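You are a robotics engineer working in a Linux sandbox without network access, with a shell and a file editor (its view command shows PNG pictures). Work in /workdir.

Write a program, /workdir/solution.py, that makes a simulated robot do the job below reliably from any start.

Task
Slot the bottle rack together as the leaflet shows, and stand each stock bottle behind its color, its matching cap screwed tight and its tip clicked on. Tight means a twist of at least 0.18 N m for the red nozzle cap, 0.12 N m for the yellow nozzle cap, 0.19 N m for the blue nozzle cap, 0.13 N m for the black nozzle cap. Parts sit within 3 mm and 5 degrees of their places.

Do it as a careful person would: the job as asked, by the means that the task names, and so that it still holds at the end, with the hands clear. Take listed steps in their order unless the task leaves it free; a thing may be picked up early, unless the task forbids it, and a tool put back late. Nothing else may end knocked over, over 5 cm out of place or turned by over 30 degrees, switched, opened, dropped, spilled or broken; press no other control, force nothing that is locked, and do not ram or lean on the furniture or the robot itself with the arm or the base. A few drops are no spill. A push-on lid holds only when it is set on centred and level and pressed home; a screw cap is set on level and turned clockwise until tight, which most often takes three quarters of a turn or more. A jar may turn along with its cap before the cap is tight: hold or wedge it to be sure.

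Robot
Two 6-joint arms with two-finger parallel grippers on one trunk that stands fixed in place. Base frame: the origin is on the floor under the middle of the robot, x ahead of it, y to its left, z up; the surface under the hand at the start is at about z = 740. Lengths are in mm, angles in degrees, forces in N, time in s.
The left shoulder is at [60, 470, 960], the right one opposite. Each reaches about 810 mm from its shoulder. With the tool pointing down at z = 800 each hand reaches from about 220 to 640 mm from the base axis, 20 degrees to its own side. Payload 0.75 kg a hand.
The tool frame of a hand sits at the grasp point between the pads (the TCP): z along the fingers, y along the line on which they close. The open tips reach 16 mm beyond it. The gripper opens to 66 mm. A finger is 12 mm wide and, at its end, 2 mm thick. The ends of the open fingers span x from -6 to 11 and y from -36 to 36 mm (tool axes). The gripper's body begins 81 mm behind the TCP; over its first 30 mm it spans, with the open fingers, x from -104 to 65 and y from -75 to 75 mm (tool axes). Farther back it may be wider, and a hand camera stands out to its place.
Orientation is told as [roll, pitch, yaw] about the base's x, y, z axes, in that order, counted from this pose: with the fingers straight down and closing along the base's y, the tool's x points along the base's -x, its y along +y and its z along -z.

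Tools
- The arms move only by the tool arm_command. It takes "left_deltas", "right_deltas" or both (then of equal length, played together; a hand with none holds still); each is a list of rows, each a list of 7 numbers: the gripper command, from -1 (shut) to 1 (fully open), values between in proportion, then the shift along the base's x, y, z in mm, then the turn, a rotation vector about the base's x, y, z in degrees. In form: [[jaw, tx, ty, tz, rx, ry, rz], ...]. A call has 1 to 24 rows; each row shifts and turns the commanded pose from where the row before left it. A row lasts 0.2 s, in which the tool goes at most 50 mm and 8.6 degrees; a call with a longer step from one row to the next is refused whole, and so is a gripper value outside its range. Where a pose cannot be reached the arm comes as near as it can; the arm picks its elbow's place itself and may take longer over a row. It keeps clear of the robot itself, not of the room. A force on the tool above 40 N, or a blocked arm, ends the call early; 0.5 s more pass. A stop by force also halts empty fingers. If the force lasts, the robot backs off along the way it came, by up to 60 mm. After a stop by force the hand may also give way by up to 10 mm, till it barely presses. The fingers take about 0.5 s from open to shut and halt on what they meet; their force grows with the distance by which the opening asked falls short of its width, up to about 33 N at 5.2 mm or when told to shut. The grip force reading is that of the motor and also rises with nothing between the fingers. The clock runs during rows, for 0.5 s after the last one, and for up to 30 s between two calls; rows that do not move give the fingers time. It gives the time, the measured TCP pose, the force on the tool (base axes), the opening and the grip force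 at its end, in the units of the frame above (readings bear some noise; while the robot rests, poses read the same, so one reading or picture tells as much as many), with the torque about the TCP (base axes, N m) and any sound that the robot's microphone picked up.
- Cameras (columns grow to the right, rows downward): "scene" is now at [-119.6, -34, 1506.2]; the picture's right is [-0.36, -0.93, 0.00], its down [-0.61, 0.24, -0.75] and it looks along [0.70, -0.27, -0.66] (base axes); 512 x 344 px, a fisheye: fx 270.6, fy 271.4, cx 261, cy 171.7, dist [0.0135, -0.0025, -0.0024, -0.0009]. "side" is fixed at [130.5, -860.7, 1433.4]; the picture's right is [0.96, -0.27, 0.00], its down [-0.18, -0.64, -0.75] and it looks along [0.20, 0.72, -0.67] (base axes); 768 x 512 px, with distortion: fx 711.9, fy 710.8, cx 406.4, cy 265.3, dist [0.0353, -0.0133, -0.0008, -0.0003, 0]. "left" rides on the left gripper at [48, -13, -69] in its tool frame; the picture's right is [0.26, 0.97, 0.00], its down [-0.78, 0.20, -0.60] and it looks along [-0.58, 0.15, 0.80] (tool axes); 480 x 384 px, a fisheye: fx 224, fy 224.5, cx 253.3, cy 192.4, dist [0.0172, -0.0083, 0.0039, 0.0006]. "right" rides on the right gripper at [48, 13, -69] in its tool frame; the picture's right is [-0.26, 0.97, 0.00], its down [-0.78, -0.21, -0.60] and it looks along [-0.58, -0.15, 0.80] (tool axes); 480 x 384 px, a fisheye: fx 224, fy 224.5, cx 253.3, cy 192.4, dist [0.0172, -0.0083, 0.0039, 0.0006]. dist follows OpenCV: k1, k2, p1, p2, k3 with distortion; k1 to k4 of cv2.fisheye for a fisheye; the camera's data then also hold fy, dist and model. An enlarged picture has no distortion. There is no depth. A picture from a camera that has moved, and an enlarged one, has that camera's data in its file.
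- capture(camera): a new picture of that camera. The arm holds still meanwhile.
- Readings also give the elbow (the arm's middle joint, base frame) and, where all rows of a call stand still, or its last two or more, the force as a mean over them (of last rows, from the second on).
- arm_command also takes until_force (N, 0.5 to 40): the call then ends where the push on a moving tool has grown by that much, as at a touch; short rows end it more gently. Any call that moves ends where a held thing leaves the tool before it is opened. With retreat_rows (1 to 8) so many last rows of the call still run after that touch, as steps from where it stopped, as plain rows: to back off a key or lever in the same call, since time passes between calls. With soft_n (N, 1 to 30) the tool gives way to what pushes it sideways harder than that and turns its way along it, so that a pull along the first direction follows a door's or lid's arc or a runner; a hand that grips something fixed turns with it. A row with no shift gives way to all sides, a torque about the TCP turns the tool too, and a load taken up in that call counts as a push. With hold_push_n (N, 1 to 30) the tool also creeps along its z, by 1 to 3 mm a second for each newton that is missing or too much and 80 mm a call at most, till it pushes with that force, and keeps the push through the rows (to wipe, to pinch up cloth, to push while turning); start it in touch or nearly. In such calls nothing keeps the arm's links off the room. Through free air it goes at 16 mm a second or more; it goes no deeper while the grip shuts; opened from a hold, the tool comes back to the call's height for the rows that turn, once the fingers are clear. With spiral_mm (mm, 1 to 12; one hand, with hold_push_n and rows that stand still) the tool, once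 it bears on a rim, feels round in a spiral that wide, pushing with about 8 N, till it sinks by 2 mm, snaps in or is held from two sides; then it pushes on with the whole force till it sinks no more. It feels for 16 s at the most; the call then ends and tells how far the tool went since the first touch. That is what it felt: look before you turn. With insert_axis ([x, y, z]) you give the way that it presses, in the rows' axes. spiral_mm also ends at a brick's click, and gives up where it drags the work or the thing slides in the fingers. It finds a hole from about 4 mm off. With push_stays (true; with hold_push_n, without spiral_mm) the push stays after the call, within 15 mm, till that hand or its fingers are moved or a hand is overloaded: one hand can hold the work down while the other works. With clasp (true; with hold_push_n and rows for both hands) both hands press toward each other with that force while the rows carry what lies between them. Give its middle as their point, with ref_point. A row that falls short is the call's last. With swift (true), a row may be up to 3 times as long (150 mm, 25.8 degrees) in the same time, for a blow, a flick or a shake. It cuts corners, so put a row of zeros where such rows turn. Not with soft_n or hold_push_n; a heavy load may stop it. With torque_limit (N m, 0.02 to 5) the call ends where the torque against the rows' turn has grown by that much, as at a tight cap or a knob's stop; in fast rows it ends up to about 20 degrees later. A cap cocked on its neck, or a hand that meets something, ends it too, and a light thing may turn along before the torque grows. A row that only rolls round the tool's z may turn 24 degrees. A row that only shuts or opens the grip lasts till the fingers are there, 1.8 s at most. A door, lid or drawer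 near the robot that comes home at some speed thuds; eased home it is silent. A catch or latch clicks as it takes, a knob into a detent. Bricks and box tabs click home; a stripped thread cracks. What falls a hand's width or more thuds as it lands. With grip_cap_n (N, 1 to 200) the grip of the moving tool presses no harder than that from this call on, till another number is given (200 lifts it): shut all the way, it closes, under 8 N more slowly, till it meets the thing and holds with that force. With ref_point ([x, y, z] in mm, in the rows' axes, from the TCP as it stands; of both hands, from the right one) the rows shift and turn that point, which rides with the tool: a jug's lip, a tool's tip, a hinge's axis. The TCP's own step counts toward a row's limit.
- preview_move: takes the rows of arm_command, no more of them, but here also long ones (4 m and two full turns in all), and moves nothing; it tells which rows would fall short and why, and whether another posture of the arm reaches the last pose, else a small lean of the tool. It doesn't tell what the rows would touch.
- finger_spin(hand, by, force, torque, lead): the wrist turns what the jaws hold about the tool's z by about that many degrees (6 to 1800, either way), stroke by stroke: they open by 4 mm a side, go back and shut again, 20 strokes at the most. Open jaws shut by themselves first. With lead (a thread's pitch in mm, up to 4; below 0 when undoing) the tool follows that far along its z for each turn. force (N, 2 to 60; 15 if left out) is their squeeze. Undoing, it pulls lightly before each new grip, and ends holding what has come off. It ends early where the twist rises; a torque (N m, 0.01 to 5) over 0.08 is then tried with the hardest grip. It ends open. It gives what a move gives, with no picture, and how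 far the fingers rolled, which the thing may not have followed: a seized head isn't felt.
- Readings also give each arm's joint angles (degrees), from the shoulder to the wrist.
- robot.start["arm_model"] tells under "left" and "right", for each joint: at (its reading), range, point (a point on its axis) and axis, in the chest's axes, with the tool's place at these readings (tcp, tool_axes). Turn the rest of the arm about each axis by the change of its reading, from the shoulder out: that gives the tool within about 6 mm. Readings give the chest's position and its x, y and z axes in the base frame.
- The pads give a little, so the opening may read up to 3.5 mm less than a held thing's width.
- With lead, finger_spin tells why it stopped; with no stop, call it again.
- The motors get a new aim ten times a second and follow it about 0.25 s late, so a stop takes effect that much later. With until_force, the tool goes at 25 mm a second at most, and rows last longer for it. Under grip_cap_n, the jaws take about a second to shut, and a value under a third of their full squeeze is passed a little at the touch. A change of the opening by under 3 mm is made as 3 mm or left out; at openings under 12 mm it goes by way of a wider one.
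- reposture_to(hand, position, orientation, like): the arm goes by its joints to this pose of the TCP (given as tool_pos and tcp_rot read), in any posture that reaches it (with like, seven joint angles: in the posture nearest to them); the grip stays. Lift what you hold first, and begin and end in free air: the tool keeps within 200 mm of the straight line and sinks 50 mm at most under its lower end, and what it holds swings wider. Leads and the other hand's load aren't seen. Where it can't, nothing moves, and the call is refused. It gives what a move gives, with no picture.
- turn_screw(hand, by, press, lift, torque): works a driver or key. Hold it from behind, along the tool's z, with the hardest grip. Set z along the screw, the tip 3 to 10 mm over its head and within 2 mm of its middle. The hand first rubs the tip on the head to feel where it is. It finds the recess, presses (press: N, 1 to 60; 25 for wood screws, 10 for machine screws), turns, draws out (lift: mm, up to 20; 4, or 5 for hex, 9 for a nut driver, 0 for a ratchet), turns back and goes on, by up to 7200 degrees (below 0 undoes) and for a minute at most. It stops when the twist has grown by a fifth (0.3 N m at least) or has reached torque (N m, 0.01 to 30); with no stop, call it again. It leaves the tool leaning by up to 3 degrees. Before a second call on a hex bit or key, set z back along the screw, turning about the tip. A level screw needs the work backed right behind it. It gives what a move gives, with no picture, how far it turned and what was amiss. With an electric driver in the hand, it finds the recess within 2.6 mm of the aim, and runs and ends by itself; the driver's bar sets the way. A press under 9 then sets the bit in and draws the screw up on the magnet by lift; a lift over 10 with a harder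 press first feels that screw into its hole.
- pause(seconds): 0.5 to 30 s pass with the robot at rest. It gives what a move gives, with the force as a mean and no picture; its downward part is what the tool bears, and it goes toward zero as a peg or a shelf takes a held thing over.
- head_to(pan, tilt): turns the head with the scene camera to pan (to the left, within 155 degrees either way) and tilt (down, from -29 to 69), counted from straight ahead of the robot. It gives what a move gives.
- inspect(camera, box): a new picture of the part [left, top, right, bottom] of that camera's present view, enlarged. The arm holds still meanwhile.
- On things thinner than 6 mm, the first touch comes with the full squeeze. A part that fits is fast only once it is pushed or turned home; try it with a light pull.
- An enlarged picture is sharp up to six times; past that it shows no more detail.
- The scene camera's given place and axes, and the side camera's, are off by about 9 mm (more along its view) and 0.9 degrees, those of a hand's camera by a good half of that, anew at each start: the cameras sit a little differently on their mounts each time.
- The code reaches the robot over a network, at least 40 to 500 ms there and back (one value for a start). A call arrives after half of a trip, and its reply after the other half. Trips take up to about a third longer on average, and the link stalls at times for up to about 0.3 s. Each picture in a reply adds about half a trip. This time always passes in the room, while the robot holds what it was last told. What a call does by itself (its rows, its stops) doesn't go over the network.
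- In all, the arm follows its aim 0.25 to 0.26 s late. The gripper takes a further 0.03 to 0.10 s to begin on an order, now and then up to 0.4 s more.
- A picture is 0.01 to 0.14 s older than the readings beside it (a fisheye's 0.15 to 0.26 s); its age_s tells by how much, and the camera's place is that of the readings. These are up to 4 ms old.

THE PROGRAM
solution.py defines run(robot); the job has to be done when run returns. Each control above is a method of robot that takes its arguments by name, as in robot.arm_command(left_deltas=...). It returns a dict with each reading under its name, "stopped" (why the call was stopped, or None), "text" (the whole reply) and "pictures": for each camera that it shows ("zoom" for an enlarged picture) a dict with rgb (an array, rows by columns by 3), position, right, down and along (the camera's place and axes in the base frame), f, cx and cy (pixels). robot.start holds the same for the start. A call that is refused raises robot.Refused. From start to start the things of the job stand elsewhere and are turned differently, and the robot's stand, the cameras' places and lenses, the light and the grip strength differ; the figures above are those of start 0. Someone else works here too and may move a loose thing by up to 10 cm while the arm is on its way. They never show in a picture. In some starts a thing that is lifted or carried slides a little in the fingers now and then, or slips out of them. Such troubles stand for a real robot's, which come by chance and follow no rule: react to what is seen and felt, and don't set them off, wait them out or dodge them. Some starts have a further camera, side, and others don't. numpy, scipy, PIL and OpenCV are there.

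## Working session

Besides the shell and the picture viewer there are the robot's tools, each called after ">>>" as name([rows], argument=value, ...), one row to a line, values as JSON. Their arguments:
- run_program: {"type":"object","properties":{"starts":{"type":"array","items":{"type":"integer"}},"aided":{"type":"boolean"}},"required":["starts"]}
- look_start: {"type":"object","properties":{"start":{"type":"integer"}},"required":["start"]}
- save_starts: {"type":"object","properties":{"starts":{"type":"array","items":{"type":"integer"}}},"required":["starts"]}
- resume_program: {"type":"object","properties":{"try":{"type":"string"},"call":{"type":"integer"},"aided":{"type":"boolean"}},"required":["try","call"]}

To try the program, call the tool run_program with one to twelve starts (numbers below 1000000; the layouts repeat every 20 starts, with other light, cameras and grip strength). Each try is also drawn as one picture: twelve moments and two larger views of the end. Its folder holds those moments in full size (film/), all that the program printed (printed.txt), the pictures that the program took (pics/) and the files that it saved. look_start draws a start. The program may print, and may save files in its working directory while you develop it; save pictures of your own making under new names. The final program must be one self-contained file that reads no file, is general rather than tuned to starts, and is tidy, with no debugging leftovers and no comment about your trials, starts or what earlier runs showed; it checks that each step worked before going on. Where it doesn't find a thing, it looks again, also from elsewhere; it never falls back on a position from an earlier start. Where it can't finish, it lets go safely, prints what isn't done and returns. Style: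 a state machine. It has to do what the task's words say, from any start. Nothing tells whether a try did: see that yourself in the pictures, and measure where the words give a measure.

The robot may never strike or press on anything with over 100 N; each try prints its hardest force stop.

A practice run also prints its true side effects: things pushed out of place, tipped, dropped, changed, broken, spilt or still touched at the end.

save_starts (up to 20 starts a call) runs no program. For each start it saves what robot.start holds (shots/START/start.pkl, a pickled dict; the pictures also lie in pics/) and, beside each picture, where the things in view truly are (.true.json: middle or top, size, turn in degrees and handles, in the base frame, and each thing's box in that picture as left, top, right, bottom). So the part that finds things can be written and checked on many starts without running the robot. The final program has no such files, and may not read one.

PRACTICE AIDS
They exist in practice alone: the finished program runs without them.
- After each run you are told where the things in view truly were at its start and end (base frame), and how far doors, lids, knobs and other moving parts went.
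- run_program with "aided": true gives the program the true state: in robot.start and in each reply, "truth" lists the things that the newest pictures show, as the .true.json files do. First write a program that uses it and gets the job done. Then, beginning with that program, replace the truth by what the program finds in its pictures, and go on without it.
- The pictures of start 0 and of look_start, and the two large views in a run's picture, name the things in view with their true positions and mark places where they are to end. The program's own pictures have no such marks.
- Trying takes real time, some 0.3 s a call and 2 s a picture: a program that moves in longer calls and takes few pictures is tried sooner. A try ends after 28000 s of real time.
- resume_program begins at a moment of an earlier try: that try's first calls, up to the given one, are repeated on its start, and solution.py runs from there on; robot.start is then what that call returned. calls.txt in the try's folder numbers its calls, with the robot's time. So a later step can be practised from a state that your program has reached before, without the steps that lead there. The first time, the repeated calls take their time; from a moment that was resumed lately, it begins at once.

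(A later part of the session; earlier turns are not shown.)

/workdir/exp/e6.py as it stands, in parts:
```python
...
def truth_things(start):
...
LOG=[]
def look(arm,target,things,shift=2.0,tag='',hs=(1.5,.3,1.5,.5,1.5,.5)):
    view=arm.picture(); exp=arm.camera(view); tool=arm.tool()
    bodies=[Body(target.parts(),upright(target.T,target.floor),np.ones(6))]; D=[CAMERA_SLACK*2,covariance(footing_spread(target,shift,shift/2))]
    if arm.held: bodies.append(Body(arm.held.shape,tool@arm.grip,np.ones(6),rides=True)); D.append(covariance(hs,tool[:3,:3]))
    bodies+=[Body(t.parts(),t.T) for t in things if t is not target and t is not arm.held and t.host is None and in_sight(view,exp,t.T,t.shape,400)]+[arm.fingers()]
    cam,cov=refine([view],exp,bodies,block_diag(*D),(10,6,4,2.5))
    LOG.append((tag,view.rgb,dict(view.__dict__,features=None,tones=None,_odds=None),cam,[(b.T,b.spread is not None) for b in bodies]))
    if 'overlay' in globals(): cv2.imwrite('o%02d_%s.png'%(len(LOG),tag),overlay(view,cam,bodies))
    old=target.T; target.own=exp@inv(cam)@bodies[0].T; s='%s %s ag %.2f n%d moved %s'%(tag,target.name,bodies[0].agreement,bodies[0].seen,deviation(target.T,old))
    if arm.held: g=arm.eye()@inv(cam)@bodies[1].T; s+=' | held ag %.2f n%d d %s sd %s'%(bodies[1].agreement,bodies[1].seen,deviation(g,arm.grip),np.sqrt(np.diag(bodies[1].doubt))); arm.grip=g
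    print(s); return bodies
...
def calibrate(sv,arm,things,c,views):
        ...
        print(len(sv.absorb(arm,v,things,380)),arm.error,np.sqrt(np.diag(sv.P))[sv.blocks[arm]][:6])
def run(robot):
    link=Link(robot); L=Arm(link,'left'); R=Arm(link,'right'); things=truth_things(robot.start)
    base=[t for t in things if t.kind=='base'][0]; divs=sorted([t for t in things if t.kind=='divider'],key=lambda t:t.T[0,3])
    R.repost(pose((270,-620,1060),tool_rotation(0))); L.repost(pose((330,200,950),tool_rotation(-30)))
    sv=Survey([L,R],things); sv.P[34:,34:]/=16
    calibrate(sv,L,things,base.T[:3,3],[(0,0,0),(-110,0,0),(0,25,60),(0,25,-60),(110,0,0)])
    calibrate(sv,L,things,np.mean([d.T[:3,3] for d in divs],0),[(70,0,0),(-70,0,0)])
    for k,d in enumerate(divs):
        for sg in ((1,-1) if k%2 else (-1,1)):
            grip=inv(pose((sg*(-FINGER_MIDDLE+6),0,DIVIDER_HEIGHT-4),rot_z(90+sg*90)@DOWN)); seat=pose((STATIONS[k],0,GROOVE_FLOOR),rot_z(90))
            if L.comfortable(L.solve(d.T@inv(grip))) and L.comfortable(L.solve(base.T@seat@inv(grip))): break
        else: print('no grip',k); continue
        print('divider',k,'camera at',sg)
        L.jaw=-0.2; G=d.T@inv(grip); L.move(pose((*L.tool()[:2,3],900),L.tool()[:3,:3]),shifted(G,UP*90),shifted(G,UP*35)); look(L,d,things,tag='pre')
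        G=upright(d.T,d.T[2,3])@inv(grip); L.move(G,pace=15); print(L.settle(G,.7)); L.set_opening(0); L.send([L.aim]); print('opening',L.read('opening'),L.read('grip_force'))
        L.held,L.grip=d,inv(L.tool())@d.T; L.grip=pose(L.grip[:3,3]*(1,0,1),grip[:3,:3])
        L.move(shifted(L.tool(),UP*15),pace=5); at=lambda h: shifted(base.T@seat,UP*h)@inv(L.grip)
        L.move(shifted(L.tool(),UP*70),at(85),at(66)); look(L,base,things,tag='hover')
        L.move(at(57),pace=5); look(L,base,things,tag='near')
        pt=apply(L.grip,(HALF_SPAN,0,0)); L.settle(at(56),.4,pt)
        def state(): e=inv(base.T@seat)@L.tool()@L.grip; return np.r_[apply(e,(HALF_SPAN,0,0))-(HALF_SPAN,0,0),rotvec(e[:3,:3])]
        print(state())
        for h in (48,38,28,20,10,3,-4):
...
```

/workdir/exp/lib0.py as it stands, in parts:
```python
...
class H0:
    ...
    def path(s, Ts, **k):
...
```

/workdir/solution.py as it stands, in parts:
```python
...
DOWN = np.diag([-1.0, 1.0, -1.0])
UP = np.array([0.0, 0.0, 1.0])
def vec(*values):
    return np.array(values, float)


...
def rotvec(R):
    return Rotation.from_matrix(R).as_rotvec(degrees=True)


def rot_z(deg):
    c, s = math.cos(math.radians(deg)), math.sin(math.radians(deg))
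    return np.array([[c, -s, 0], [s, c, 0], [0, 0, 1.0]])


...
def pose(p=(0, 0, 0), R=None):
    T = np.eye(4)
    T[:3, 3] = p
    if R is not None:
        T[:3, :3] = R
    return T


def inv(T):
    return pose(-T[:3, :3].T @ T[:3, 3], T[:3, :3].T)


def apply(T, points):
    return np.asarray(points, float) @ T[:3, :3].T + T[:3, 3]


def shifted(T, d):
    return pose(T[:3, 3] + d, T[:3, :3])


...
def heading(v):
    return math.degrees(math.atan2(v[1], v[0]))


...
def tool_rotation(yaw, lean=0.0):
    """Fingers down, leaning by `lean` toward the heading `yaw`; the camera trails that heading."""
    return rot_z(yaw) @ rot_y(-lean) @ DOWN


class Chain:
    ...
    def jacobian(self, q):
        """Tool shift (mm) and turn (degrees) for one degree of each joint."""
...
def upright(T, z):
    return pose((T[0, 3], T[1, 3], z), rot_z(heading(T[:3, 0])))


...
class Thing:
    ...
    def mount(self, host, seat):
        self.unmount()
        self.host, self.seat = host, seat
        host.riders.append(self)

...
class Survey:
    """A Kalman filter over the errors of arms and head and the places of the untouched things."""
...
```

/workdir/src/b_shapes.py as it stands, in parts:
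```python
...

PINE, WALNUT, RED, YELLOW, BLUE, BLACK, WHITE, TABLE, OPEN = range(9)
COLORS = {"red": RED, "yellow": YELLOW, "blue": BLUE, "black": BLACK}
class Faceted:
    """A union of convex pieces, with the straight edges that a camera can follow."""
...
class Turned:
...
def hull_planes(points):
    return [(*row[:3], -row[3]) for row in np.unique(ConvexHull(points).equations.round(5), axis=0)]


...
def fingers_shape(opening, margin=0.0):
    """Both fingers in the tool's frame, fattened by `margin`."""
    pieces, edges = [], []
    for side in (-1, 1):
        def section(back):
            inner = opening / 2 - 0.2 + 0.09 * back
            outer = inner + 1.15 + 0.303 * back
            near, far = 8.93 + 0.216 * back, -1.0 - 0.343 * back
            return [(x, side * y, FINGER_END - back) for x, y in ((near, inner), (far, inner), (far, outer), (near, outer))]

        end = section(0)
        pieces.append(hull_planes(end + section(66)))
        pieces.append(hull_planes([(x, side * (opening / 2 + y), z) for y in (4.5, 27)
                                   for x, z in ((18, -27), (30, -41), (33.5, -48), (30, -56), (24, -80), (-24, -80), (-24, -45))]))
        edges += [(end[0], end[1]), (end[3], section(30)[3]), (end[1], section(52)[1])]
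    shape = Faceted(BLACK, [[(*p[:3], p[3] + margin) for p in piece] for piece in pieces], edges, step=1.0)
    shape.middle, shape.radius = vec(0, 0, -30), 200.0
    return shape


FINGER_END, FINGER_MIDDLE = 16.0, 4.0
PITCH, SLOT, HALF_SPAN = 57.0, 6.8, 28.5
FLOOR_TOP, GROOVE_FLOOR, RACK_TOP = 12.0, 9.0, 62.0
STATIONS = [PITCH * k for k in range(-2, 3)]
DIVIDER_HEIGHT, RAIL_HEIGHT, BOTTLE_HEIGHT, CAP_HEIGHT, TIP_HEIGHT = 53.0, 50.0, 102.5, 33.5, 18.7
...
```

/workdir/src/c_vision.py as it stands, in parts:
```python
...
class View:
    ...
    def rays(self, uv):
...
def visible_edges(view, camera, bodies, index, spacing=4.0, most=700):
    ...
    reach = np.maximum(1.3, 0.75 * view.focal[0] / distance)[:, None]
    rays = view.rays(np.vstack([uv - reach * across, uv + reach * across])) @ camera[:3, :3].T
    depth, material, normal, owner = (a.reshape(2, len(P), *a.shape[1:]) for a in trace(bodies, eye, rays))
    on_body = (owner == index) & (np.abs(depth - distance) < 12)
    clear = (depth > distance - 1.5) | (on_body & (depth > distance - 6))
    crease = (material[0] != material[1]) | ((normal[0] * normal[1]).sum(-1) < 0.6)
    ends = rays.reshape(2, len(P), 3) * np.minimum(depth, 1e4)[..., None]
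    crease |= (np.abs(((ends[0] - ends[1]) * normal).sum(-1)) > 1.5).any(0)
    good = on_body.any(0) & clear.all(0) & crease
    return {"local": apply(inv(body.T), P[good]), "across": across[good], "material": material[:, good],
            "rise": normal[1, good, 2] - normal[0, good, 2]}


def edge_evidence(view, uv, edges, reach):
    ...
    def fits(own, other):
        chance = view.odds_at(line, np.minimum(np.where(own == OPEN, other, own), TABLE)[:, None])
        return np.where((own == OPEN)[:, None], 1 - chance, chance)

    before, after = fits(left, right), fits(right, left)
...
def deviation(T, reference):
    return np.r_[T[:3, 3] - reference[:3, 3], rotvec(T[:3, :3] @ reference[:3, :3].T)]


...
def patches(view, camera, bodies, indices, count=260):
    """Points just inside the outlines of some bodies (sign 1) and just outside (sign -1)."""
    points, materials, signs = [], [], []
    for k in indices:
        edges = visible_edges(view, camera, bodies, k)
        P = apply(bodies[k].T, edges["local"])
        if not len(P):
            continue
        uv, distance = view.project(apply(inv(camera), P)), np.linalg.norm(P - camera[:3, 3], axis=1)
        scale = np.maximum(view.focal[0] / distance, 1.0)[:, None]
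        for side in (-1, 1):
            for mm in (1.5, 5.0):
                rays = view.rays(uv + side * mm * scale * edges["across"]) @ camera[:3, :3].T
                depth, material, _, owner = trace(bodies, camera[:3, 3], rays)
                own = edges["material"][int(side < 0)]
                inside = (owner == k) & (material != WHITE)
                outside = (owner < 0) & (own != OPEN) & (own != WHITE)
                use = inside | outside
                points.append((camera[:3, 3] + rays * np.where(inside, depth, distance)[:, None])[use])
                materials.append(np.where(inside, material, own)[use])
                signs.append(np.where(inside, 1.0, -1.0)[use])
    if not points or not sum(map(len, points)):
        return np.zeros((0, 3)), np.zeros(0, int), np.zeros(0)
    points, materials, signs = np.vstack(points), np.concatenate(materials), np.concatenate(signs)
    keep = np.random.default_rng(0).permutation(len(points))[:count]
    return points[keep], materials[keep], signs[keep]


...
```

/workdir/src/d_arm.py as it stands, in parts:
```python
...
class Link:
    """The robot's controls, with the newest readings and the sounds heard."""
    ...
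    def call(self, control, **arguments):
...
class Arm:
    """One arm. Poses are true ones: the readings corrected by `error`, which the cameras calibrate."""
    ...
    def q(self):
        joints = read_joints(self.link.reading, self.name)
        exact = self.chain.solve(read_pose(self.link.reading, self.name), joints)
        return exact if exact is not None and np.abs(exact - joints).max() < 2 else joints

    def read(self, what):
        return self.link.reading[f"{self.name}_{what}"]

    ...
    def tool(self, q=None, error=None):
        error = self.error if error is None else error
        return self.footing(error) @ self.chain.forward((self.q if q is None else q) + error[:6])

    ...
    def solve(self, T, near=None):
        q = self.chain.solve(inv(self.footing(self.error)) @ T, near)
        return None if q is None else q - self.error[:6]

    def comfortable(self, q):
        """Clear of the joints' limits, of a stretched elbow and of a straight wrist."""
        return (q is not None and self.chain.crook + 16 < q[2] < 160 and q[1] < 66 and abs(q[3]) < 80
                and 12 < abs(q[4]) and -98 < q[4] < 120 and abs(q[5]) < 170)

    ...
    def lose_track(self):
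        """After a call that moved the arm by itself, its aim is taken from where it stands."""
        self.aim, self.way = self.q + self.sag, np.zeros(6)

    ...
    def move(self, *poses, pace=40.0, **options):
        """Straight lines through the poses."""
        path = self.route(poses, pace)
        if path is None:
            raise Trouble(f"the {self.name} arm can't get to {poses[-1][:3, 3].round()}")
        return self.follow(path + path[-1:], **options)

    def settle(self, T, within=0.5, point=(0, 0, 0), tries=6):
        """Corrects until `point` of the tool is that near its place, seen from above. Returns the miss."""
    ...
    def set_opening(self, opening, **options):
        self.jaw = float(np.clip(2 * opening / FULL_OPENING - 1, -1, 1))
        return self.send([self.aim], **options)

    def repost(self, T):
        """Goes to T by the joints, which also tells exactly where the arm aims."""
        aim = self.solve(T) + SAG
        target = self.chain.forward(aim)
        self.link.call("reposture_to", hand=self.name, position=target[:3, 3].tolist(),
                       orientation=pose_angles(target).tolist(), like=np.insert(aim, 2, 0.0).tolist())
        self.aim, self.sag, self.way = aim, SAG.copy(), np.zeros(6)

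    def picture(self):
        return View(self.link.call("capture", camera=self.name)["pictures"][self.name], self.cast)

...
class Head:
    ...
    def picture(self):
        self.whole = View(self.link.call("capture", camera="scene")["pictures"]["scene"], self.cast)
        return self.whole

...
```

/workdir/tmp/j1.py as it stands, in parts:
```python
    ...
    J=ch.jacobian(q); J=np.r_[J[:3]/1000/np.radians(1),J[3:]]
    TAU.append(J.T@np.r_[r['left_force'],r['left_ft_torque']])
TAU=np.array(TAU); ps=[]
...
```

View /workdir/tmp/s1.png

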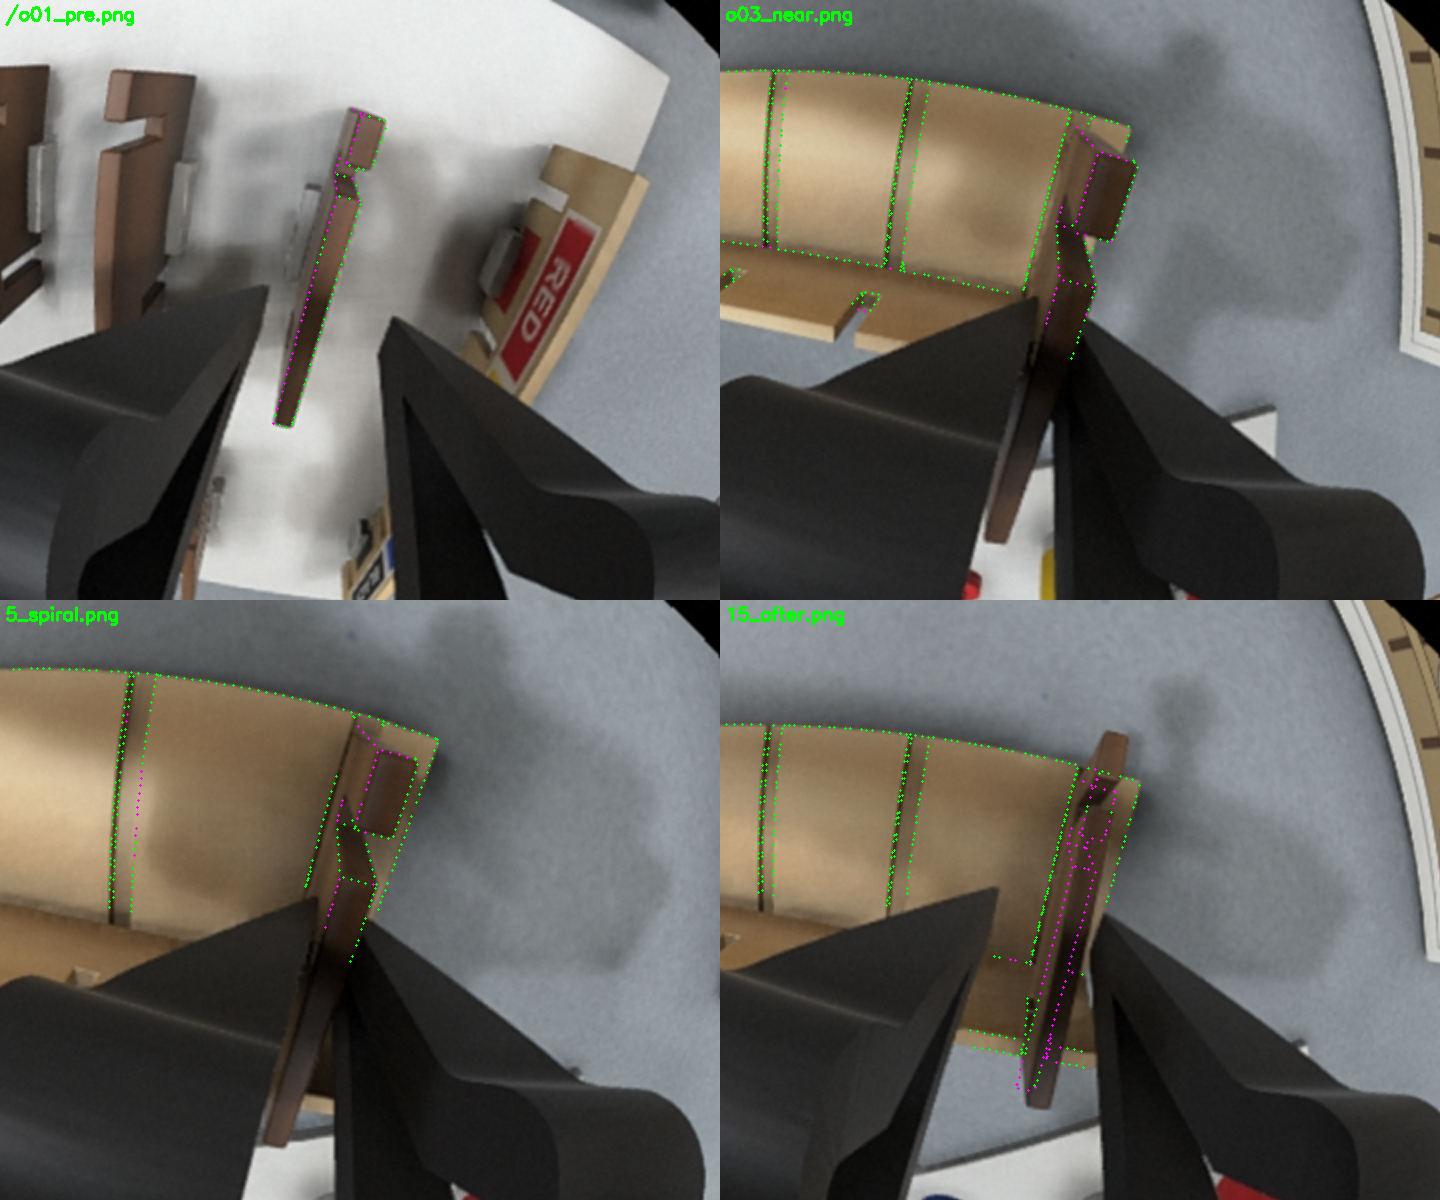

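```bash
cd /workdir && sed -n '76,125p' runs/012_start9/printed.txt | cut -c1-200 | grep -v "^blocked\|^spiral" ; sed -n '28,36p' runs/012_start9/calls.txt | cut -c1-220; grep -i stop runs/012_start9/calls.txt | cut -c1-260 | head -12; python - <<'E'
import os,glob
f=sorted(glob.glob('/workdir/runs/012_start9/pics/*.png')); t=[os.path.getmtime(x) for x in f]; print([(x[-12:-9],round(b-t[0])) for x,b in zip(f,t)][::4])
E
```

```text
[ 0.19  4.61 23.75 -0.05 -1.74 -0.75]
['clock: 252.8', 'the left tool went since the first touch: [-0.4, 0.3, 0.0]'] [ 0.31  1.72 23.84 -2.04 -1.98 -1.32]
[ 0.58  3.35 25.24 -1.39 -1.92 -0.38]
-4 [-0.78  5.73 21.94 -0.13 -0.55 -0.48] [-2.5, 3.1, 3.8] stopped in row 10 (left hand): the force on the tool passed its limit at 47 N (the readings are from after the stop); the commanded pose is no
[ 0.28  5.1  23.31 -0.98 -1.07 -1.38]
['clock: 274.5', 'the left tool went since the first touch: [0.4, -0.3, -0.1]', 'stops so far: 1, the hardest at 47 N'] [ 0.8   6.76 23.17  0.31 -1.11 -1.42]
[ 0.65  6.31 23.3   0.65 -1.04 -0.93]
home base ag 0.78 n429 moved [-0.16  0.12  0.04 -0.01 -0.04  0.01] | held ag 0.82 n94 d [ 0.04  0.07 -0.06  0.04 -0.01 -0.17] sd [0.26 0.28 0.54 0.35 0.3  0.22]
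[ 0.6   6.68 23.3   0.58 -1.07 -0.77]
after base ag 0.64 n498 moved [-0.27 -0.11 -0.2   0.04 -0.23 -0.07]
divider 2 camera at -1
pre divider ag 0.97 n115 moved [-1.18 -0.52  0.57 -0.09  0.23 -0.07]
[-13.86   5.69   0.2 ]
opening 4.8 32.4
hover base ag 0.65 n576 moved [ 0.2  -0.05  0.33 -0.02 -0.13  0.07] | held ag 0.29 n103 d [ 1.23 -0.03 -1.15 -0.16  0.64  0.64] sd [0.58 0.69 0.92 0.76 0.63 0.25]
near base ag 0.66 n598 moved [-0.12  0.25 -0.36  0.26  0.06 -0.01] | held ag 0.34 n103 d [-0.34 -0.03  0.1   0.06 -0.04  0.16] sd [0.57 0.68 0.8  0.78 0.61 0.24]
[-1.49 -3.13 54.7  -0.7   0.22  0.22]
48 [-0.28  0.35 46.86 -0.19  0.23 -0.13] [0.4, 0.4, 2.0] None 
38 [-0.23  1.02 37.45 -0.18  0.27 -0.16] [0.7, -1.5, 4.7] None 
28 [-0.2   1.93 29.84 -0.18  0.31 -0.11] [-1.4, 1.8, 9.3] None 
20 [-1.05  2.41 29.39 -0.07  0.4  -0.2 ] [-7.0, 6.6, 21.0] None 
[-1.03  0.26 29.61 -0.28  1.39 -0.75]
['clock: 336.7', 'the left tool went since the first touch: [0.5, -0.2, -1.0]', 'stops so far: 1, the hardest at 47 N'] [-1.45  0.24 28.2  -0.63  0.99 -1.45]
[ 2.27  0.03 27.37 -0.51 -0.45 -0.7 ]
10 [-3.11  1.84 18.47 -0.51  0.4   0.16] [-10.3, 11.2, 32.5] None 
[-2.35  2.07 19.83 -1.56 -2.26  0.6 ]
['clock: 357.3', 'the left tool went since the first touch: [3.7, 8.3, -5.1]', 'stops so far: 1, the hardest at 47 N'] [-10.51   3.07  14.68   1.88  -3.09   4.47]
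[-6.28  2.64 14.83  1.87 -7.42  5.72]
3 [-9.99  3.32  9.67  0.74  0.56  2.41] [-10.6, 13.4, 22.6] None 
[-8.39  3.78  9.45  0.93 -1.21  3.83]
['clock: 377.9', 'the left tool went since the first touch: [0.0, -0.2, 0.0]', 'stops so far: 1, the hardest at 47 N'] [-7.98  3.13  9.31  0.49 -1.11  2.69]
[-7.55  3.13  9.52  0.72 -1.89  3.29]
-4 [-8.33  2.94  8.41  0.36 -0.15  2.55] [-0.2, -0.3, 4.6] stopped in row 7 (left hand): the force on the tool passed its limit at 40 N (the readings are from after the stop); the commanded pose is no
[-7.14  3.15  9.8   0.23 -2.09  3.01]
['clock: 398.9', 'the left tool went since the first touch: [0.3, -0.2, 0.0]', 'stops so far: 2, the hardest at 47 N'] [-7.44  4.33  9.86  0.7  -2.01  3.92]
[-6.79  3.56 10.69  0.64 -2.1   3.65]
home base ag 0.60 n336 moved [ 0.02  0.02 -0.19  0.11  0.   -0.07] | held ag 0.54 n95 d [-0.19  0.01 -0.55 -0.12 -0.15  0.04] sd [0.5  0.5  0.82 0.68 0.57 0.24]
[-6.51  3.52 11.51  0.81 -2.34  3.65]
after base ag 0.65 n492 moved [-0.25  0.52 -0.18  0.02  0.19  0.15]
28 58.2 s capture
29 59.5 s arm_command
30 60.5 s arm_command
31 61.4 s arm_command
32 62.4 s arm_command
33 63.3 s arm_command
34 64.3 s arm_command
35 66.0 s arm_command
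36 66.3 s capture
[('000', 0), ('005', 0), ('016', 0), ('034', 0), ('053', 0), ('063', 0), ('072', 0), ('095', 0), ('115', 0), ('125', 0), ('145', 0), ('164', 0), ('174', 0), ('184', 0), ('218', 0), ('249', 0)]
```

```bash
cd /workdir && python - <<'E'
s=open('src/b_shapes.py').read()
s=s.replace("PINE, WALNUT, RED, YELLOW, BLUE, BLACK, WHITE, TABLE, OPEN = range(9)","PINE, WALNUT, RED, YELLOW, BLUE, BLACK, WHITE, TABLE, OPEN, SHEEN = range(10)")
s=s.replace("""        pieces.append(hull_planes(end + section(66)))
        pieces.append(hull_planes([(x, side * (opening / 2 + y), z) for y in (4.5, 27)
                                   for x, z in ((18, -27), (30, -41), (33.5, -48), (30, -56), (24, -80), (-24, -80), (-24, -45))]))
""","""        knuckle = [(x, side * (opening / 2 + y), z) for y in (4.5, 27)
                   for x, z in ((18, -27), (30, -41), (33.5, -48), (30, -56), (24, -80), (-24, -80), (-24, -45))]
        for corners in (end + section(66), knuckle):
            pieces.append([(*p[:3], p[3] + (margin if p[1] * side > -0.9 else 0)) for p in hull_planes(corners)])
""")
s=s.replace("shape = Faceted(BLACK, [[(*p[:3], p[3] + margin) for p in piece] for piece in pieces], edges, step=1.0)","shape = Faceted(BLACK, pieces, edges, step=1.0)")
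s=s.replace('fattened by `margin`','fattened outward by `margin`')
open('src/b_shapes.py','w').write(s)
s=open('src/c_vision.py').read()
s=s.replace("""    good = on_body.any(0) & clear.all(0) & crease
    return {"local": apply(inv(body.T), P[good]), "across": across[good], "material": material[:, good],
            "rise": normal[1, good, 2] - normal[0, good, 2]}
""","""    glancing = (material == WALNUT) & (np.abs((normal * rays.reshape(2, len(P), 3)).sum(-1)) < 0.22)
    material[glancing] = SHEEN
    good = (on_body & ~glancing).any(0) & clear.all(0) & crease
    return {"local": apply(inv(body.T), P[good]), "across": across[good], "material": material[:, good],
            "rise": normal[1, good, 2] - normal[0, good, 2]}
""")
s=s.replace("""        return np.where((own == OPEN)[:, None], 1 - chance, chance)
""","""        return np.where((own == SHEEN)[:, None], 0.7, np.where((own == OPEN)[:, None], 1 - chance, chance))
""")
s=s.replace("outside = (owner < 0) & (own != OPEN) & (own != WHITE)","outside = (owner < 0) & (own < WHITE)")
open('src/c_vision.py','w').write(s)
s=open('src/d_arm.py').read()
s=s.replace('''        """After a call that moved the arm by itself, its aim is taken from where it stands."""
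        self.aim, self.way = self.q + self.sag, np.zeros(6)''','''        """After a stop, the arm aims at where it stands."""
        self.aim, self.way = self.q, np.zeros(6)''')
open('src/d_arm.py','w').write(s)
E
python - <<'E'
s=open('/workdir/exp/e6.py').read()
head=s[:s.index('def run(robot)')].replace("if 'overlay' in globals(): cv2","if len(LOG)%3==0: cv2")
open('/workdir/exp/lib1.py','w').write(head)
E
cat > exp/e7.py <<'E'
def say(r): return ' / '.join(l for l in r['text'].split('\n') if not l.startswith(('left','right','chest','head','clock')))
def peck(L,base,things,seat,gates,pt,tag):
    at=lambda h,o=(0,0,0): base.T@seat@pose((o[0],o[1],h),rot_z(o[2]))@inv(L.grip)
    def state(): e=inv(base.T@seat)@L.tool()@L.grip; return np.r_[apply(e,pt)-pt,rotvec(e[:3,:3])]
    rng=np.random.default_rng(0); n=0
    for gate,deep in gates:
        if state()[2]>gate+6: L.move(at(gate+3.5),pace=4); print(' free',state(),L.read('force'))
        for k in range(14):
            o=rng.normal(size=3)*(.5,.5,.4)*(k>1)
            if k%3==2: look(L,base,things,shift=1,tag=tag)
            if k: L.move(at(gate+2,o),pace=4)
            L.move(at(gate-deep-2,o),pace=2.5,learn=False); s=state(); print(' peck',gate,k,s,L.read('force'),say(L.link.reading))
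            if s[2]<gate-deep+.5: break
        else: return False
    return True
def carry(L,d,grip,things,op=26):
    L.jaw=op/33-1; G=d.T@inv(grip); L.move(pose((*L.tool()[:2,3],max(900,L.tool()[2,3])),L.tool()[:3,:3]),shifted(G,UP*90),shifted(G,UP*35)); look(L,d,things,shift=3,tag='pre')
    G=upright(d.T,d.T[2,3])@inv(grip); L.move(G,pace=15); print(L.settle(G,.7)); L.set_opening(0); print('opening',L.read('opening'),L.read('grip_force'))
    L.held,L.grip=d,inv(L.tool())@d.T; L.grip=pose(L.grip[:3,3]*(1,0,1),grip[:3,:3]); L.move(shifted(L.tool(),UP*15),pace=5)
def rack(link,L,R,things,sv,cam_side):
    base=[t for t in things if t.kind=='base'][0]; divs=sorted([t for t in things if t.kind=='divider'],key=lambda t:t.T[0,3]); rail=[t for t in things if t.kind=='rail'][0]
    L.repost(pose((330,200,950),tool_rotation(-30)))
    calibrate(sv,L,things,base.T[:3,3],[(0,0,0),(-110,0,0),(0,25,60),(0,25,-60)])
    calibrate(sv,L,things,np.mean([d.T[:3,3] for d in divs],0),[(70,0,0)])
    for k,d in enumerate(divs+[rail]):
        for sg in (cam_side,-cam_side):
            if k<5: grip=inv(pose((sg*(-FINGER_MIDDLE+6),0,DIVIDER_HEIGHT-6),rot_z(90+sg*90)@DOWN)); seat=pose((STATIONS[k],0,GROOVE_FLOOR),rot_z(90))
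            else: grip=inv(pose((sg*(-FINGER_MIDDLE+22),0,RAIL_HEIGHT-6),rot_z(90+sg*90)@DOWN)); seat=pose((0,-HALF_SPAN,FLOOR_TOP))
            if L.comfortable(L.solve(d.T@inv(grip))) and L.comfortable(L.solve(base.T@seat@inv(grip))): break
        else: print('no grip',k); continue
        print('PART',k,'camera at',sg,link.reading['clock'])
        carry(L,d,grip,things); at=lambda h: shifted(base.T@seat,UP*h)@inv(L.grip)
        L.move(shifted(L.tool(),UP*70),at(85),at(64)); look(L,base,things,tag='hover')
        ok=peck(L,base,things,seat,[(53,4),(27.3,5),(3,2)] if k<5 else [(50,4),(25.5,5),(2,1)],vec(HALF_SPAN*(k<5),0,0),'peck')
        look(L,base,things,tag='home'); print('OK',ok,deviation(L.tool()@L.grip,base.T@seat))
        L.move(L.tool()); L.set_opening(20); L.held=None; d.mount(base,seat); L.move(shifted(L.tool(),UP*60),pace=15)
        if not ok: break
def press_test(link,L):
    L.jaw=-1; out=[]
    for p in ((260,200),(330,60)):
        T=pose((*p,790),tool_rotation(-30)); L.repost(shifted(T,UP*100)); L.move(T); L.move(shifted(T,-UP*27),pace=5); q0=L.q; a0=L.aim.copy(); J=L.chain.jacobian(q0)
        for dz in list(range(0,27,3))+list(range(21,-1,-6)):
            st=L.move(shifted(T,-UP*(27+dz)),pace=5,learn=False); out.append((L.aim.copy(),L.q,L.read('force'),L.read('ft_torque'),L.read('mean force') if 'left_mean force' in link.reading else None)); print(dz,L.aim-L.q,L.tool()[:3,3],L.read('force'),L.read('ft_torque'),st)
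            if st: break
        L.move(T)
    pickle.dump(out,open('press.pkl','wb'))
def cap_test(link,R,things,sv):
    g=lambda n:[t for t in things if t.name==n][0]
    R.repost(pose((300,-300,950),tool_rotation(20)))
    calibrate(sv,R,things,g('red cap').T[:3,3]+(40,0,0),[(0,0,0),(-110,0,0),(0,25,60),(0,25,-60),(100,0,0)])
    for colour,bottle,push in (('yellow','yellow',10),('red','red',25)):
        cap,b=g(colour+' cap'),g(bottle+' bottle'); az=heading(b.T[:3,3]-R.chain.shoulder)
        cap.own=pose(cap.T[:3,3],rot_z(az+120)); grip=inv(pose((1.5,0,FINGER_END+1.5),DOWN))
        carry(R,cap,grip,things,op=48); R.grip=pose(R.grip[:3,3]*(1,0,1),R.grip[:3,:3])
        at=lambda h: pose(b.T[:3,3]+UP*(BOTTLE_HEIGHT+h),rot_z(az+120))@inv(R.grip)
        R.move(shifted(R.tool(),UP*120),at(25)); look(R,b,things,tag='hover',hs=(1.5,.3,1,1,1,.01)); R.move(at(4),pace=5); look(R,b,things,tag='near',hs=(1.5,.3,1,1,1,.01))
        def state(): e=R.tool()@R.grip; return np.r_[e[:3,3]-b.T[:3,3]-UP*BOTTLE_HEIGHT,e[:2,2]*57.3,R.q[5]]
        R.settle(at(3),.5,R.grip[:3,3])
        for h in (0,-3,-6,-9,-12): R.move(at(h),pace=3,learn=False); print(h,state(),R.read('force'),say(link.reading))
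        look(R,b,things,tag='on',hs=(1.5,.3,1,1,1,.01))
        for stroke in range(3):
            for k in range(8):
                r=link.call('arm_command',right_deltas=[[-1,0,0,0,0,0,-7.5]]*4,hold_push_n=push); print(' turn',state(),R.read('force'),R.read('ft_torque'),say(r))
            R.picture(); r=link.call('arm_command',right_deltas=[[.3,0,0,0,0,0,0]]+[[.3,0,0,0,0,0,20]]*12+[[-1,0,0,0,0,0,0]]*3); print('back',state(),R.read('force'),R.read('opening'),say(r)); R.picture()
        R.lose_track(); R.set_opening(48); R.held=None; R.move(shifted(R.tool(),UP*50)); R.repost(shifted(R.tool(),UP*5)); R.picture()
def run(robot):
    link=Link(robot); L=Arm(link,'left'); R=Arm(link,'right'); things=truth_things(robot.start); y=[t for t in things if t.kind=='base'][0].T[1,3]
    sv=Survey([L,R],things); sv.P[34:,34:]/=16
    if y>100: R.repost(pose((270,-620,1060),tool_rotation(0))); rack(link,L,R,things,sv,-1 if y<190 else 1)
    else: L.repost(pose((270,620,1060),tool_rotation(0))); cap_test(link,R,things,sv); R.repost(pose((270,-620,1060),tool_rotation(0))); link.call('arm_command',left_deltas=[[-1,0,0,0,0,0,0]]); press_test(link,L)
E
sed -i 's/for p in ((260,200),(330,60)):/for p in ((260,150),(480,130)):/' exp/e7.py
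cat src/[a-e]_*.py exp/lib1.py exp/e7.py > solution.py; python -c "import solution"
```

```text
(no output)
```

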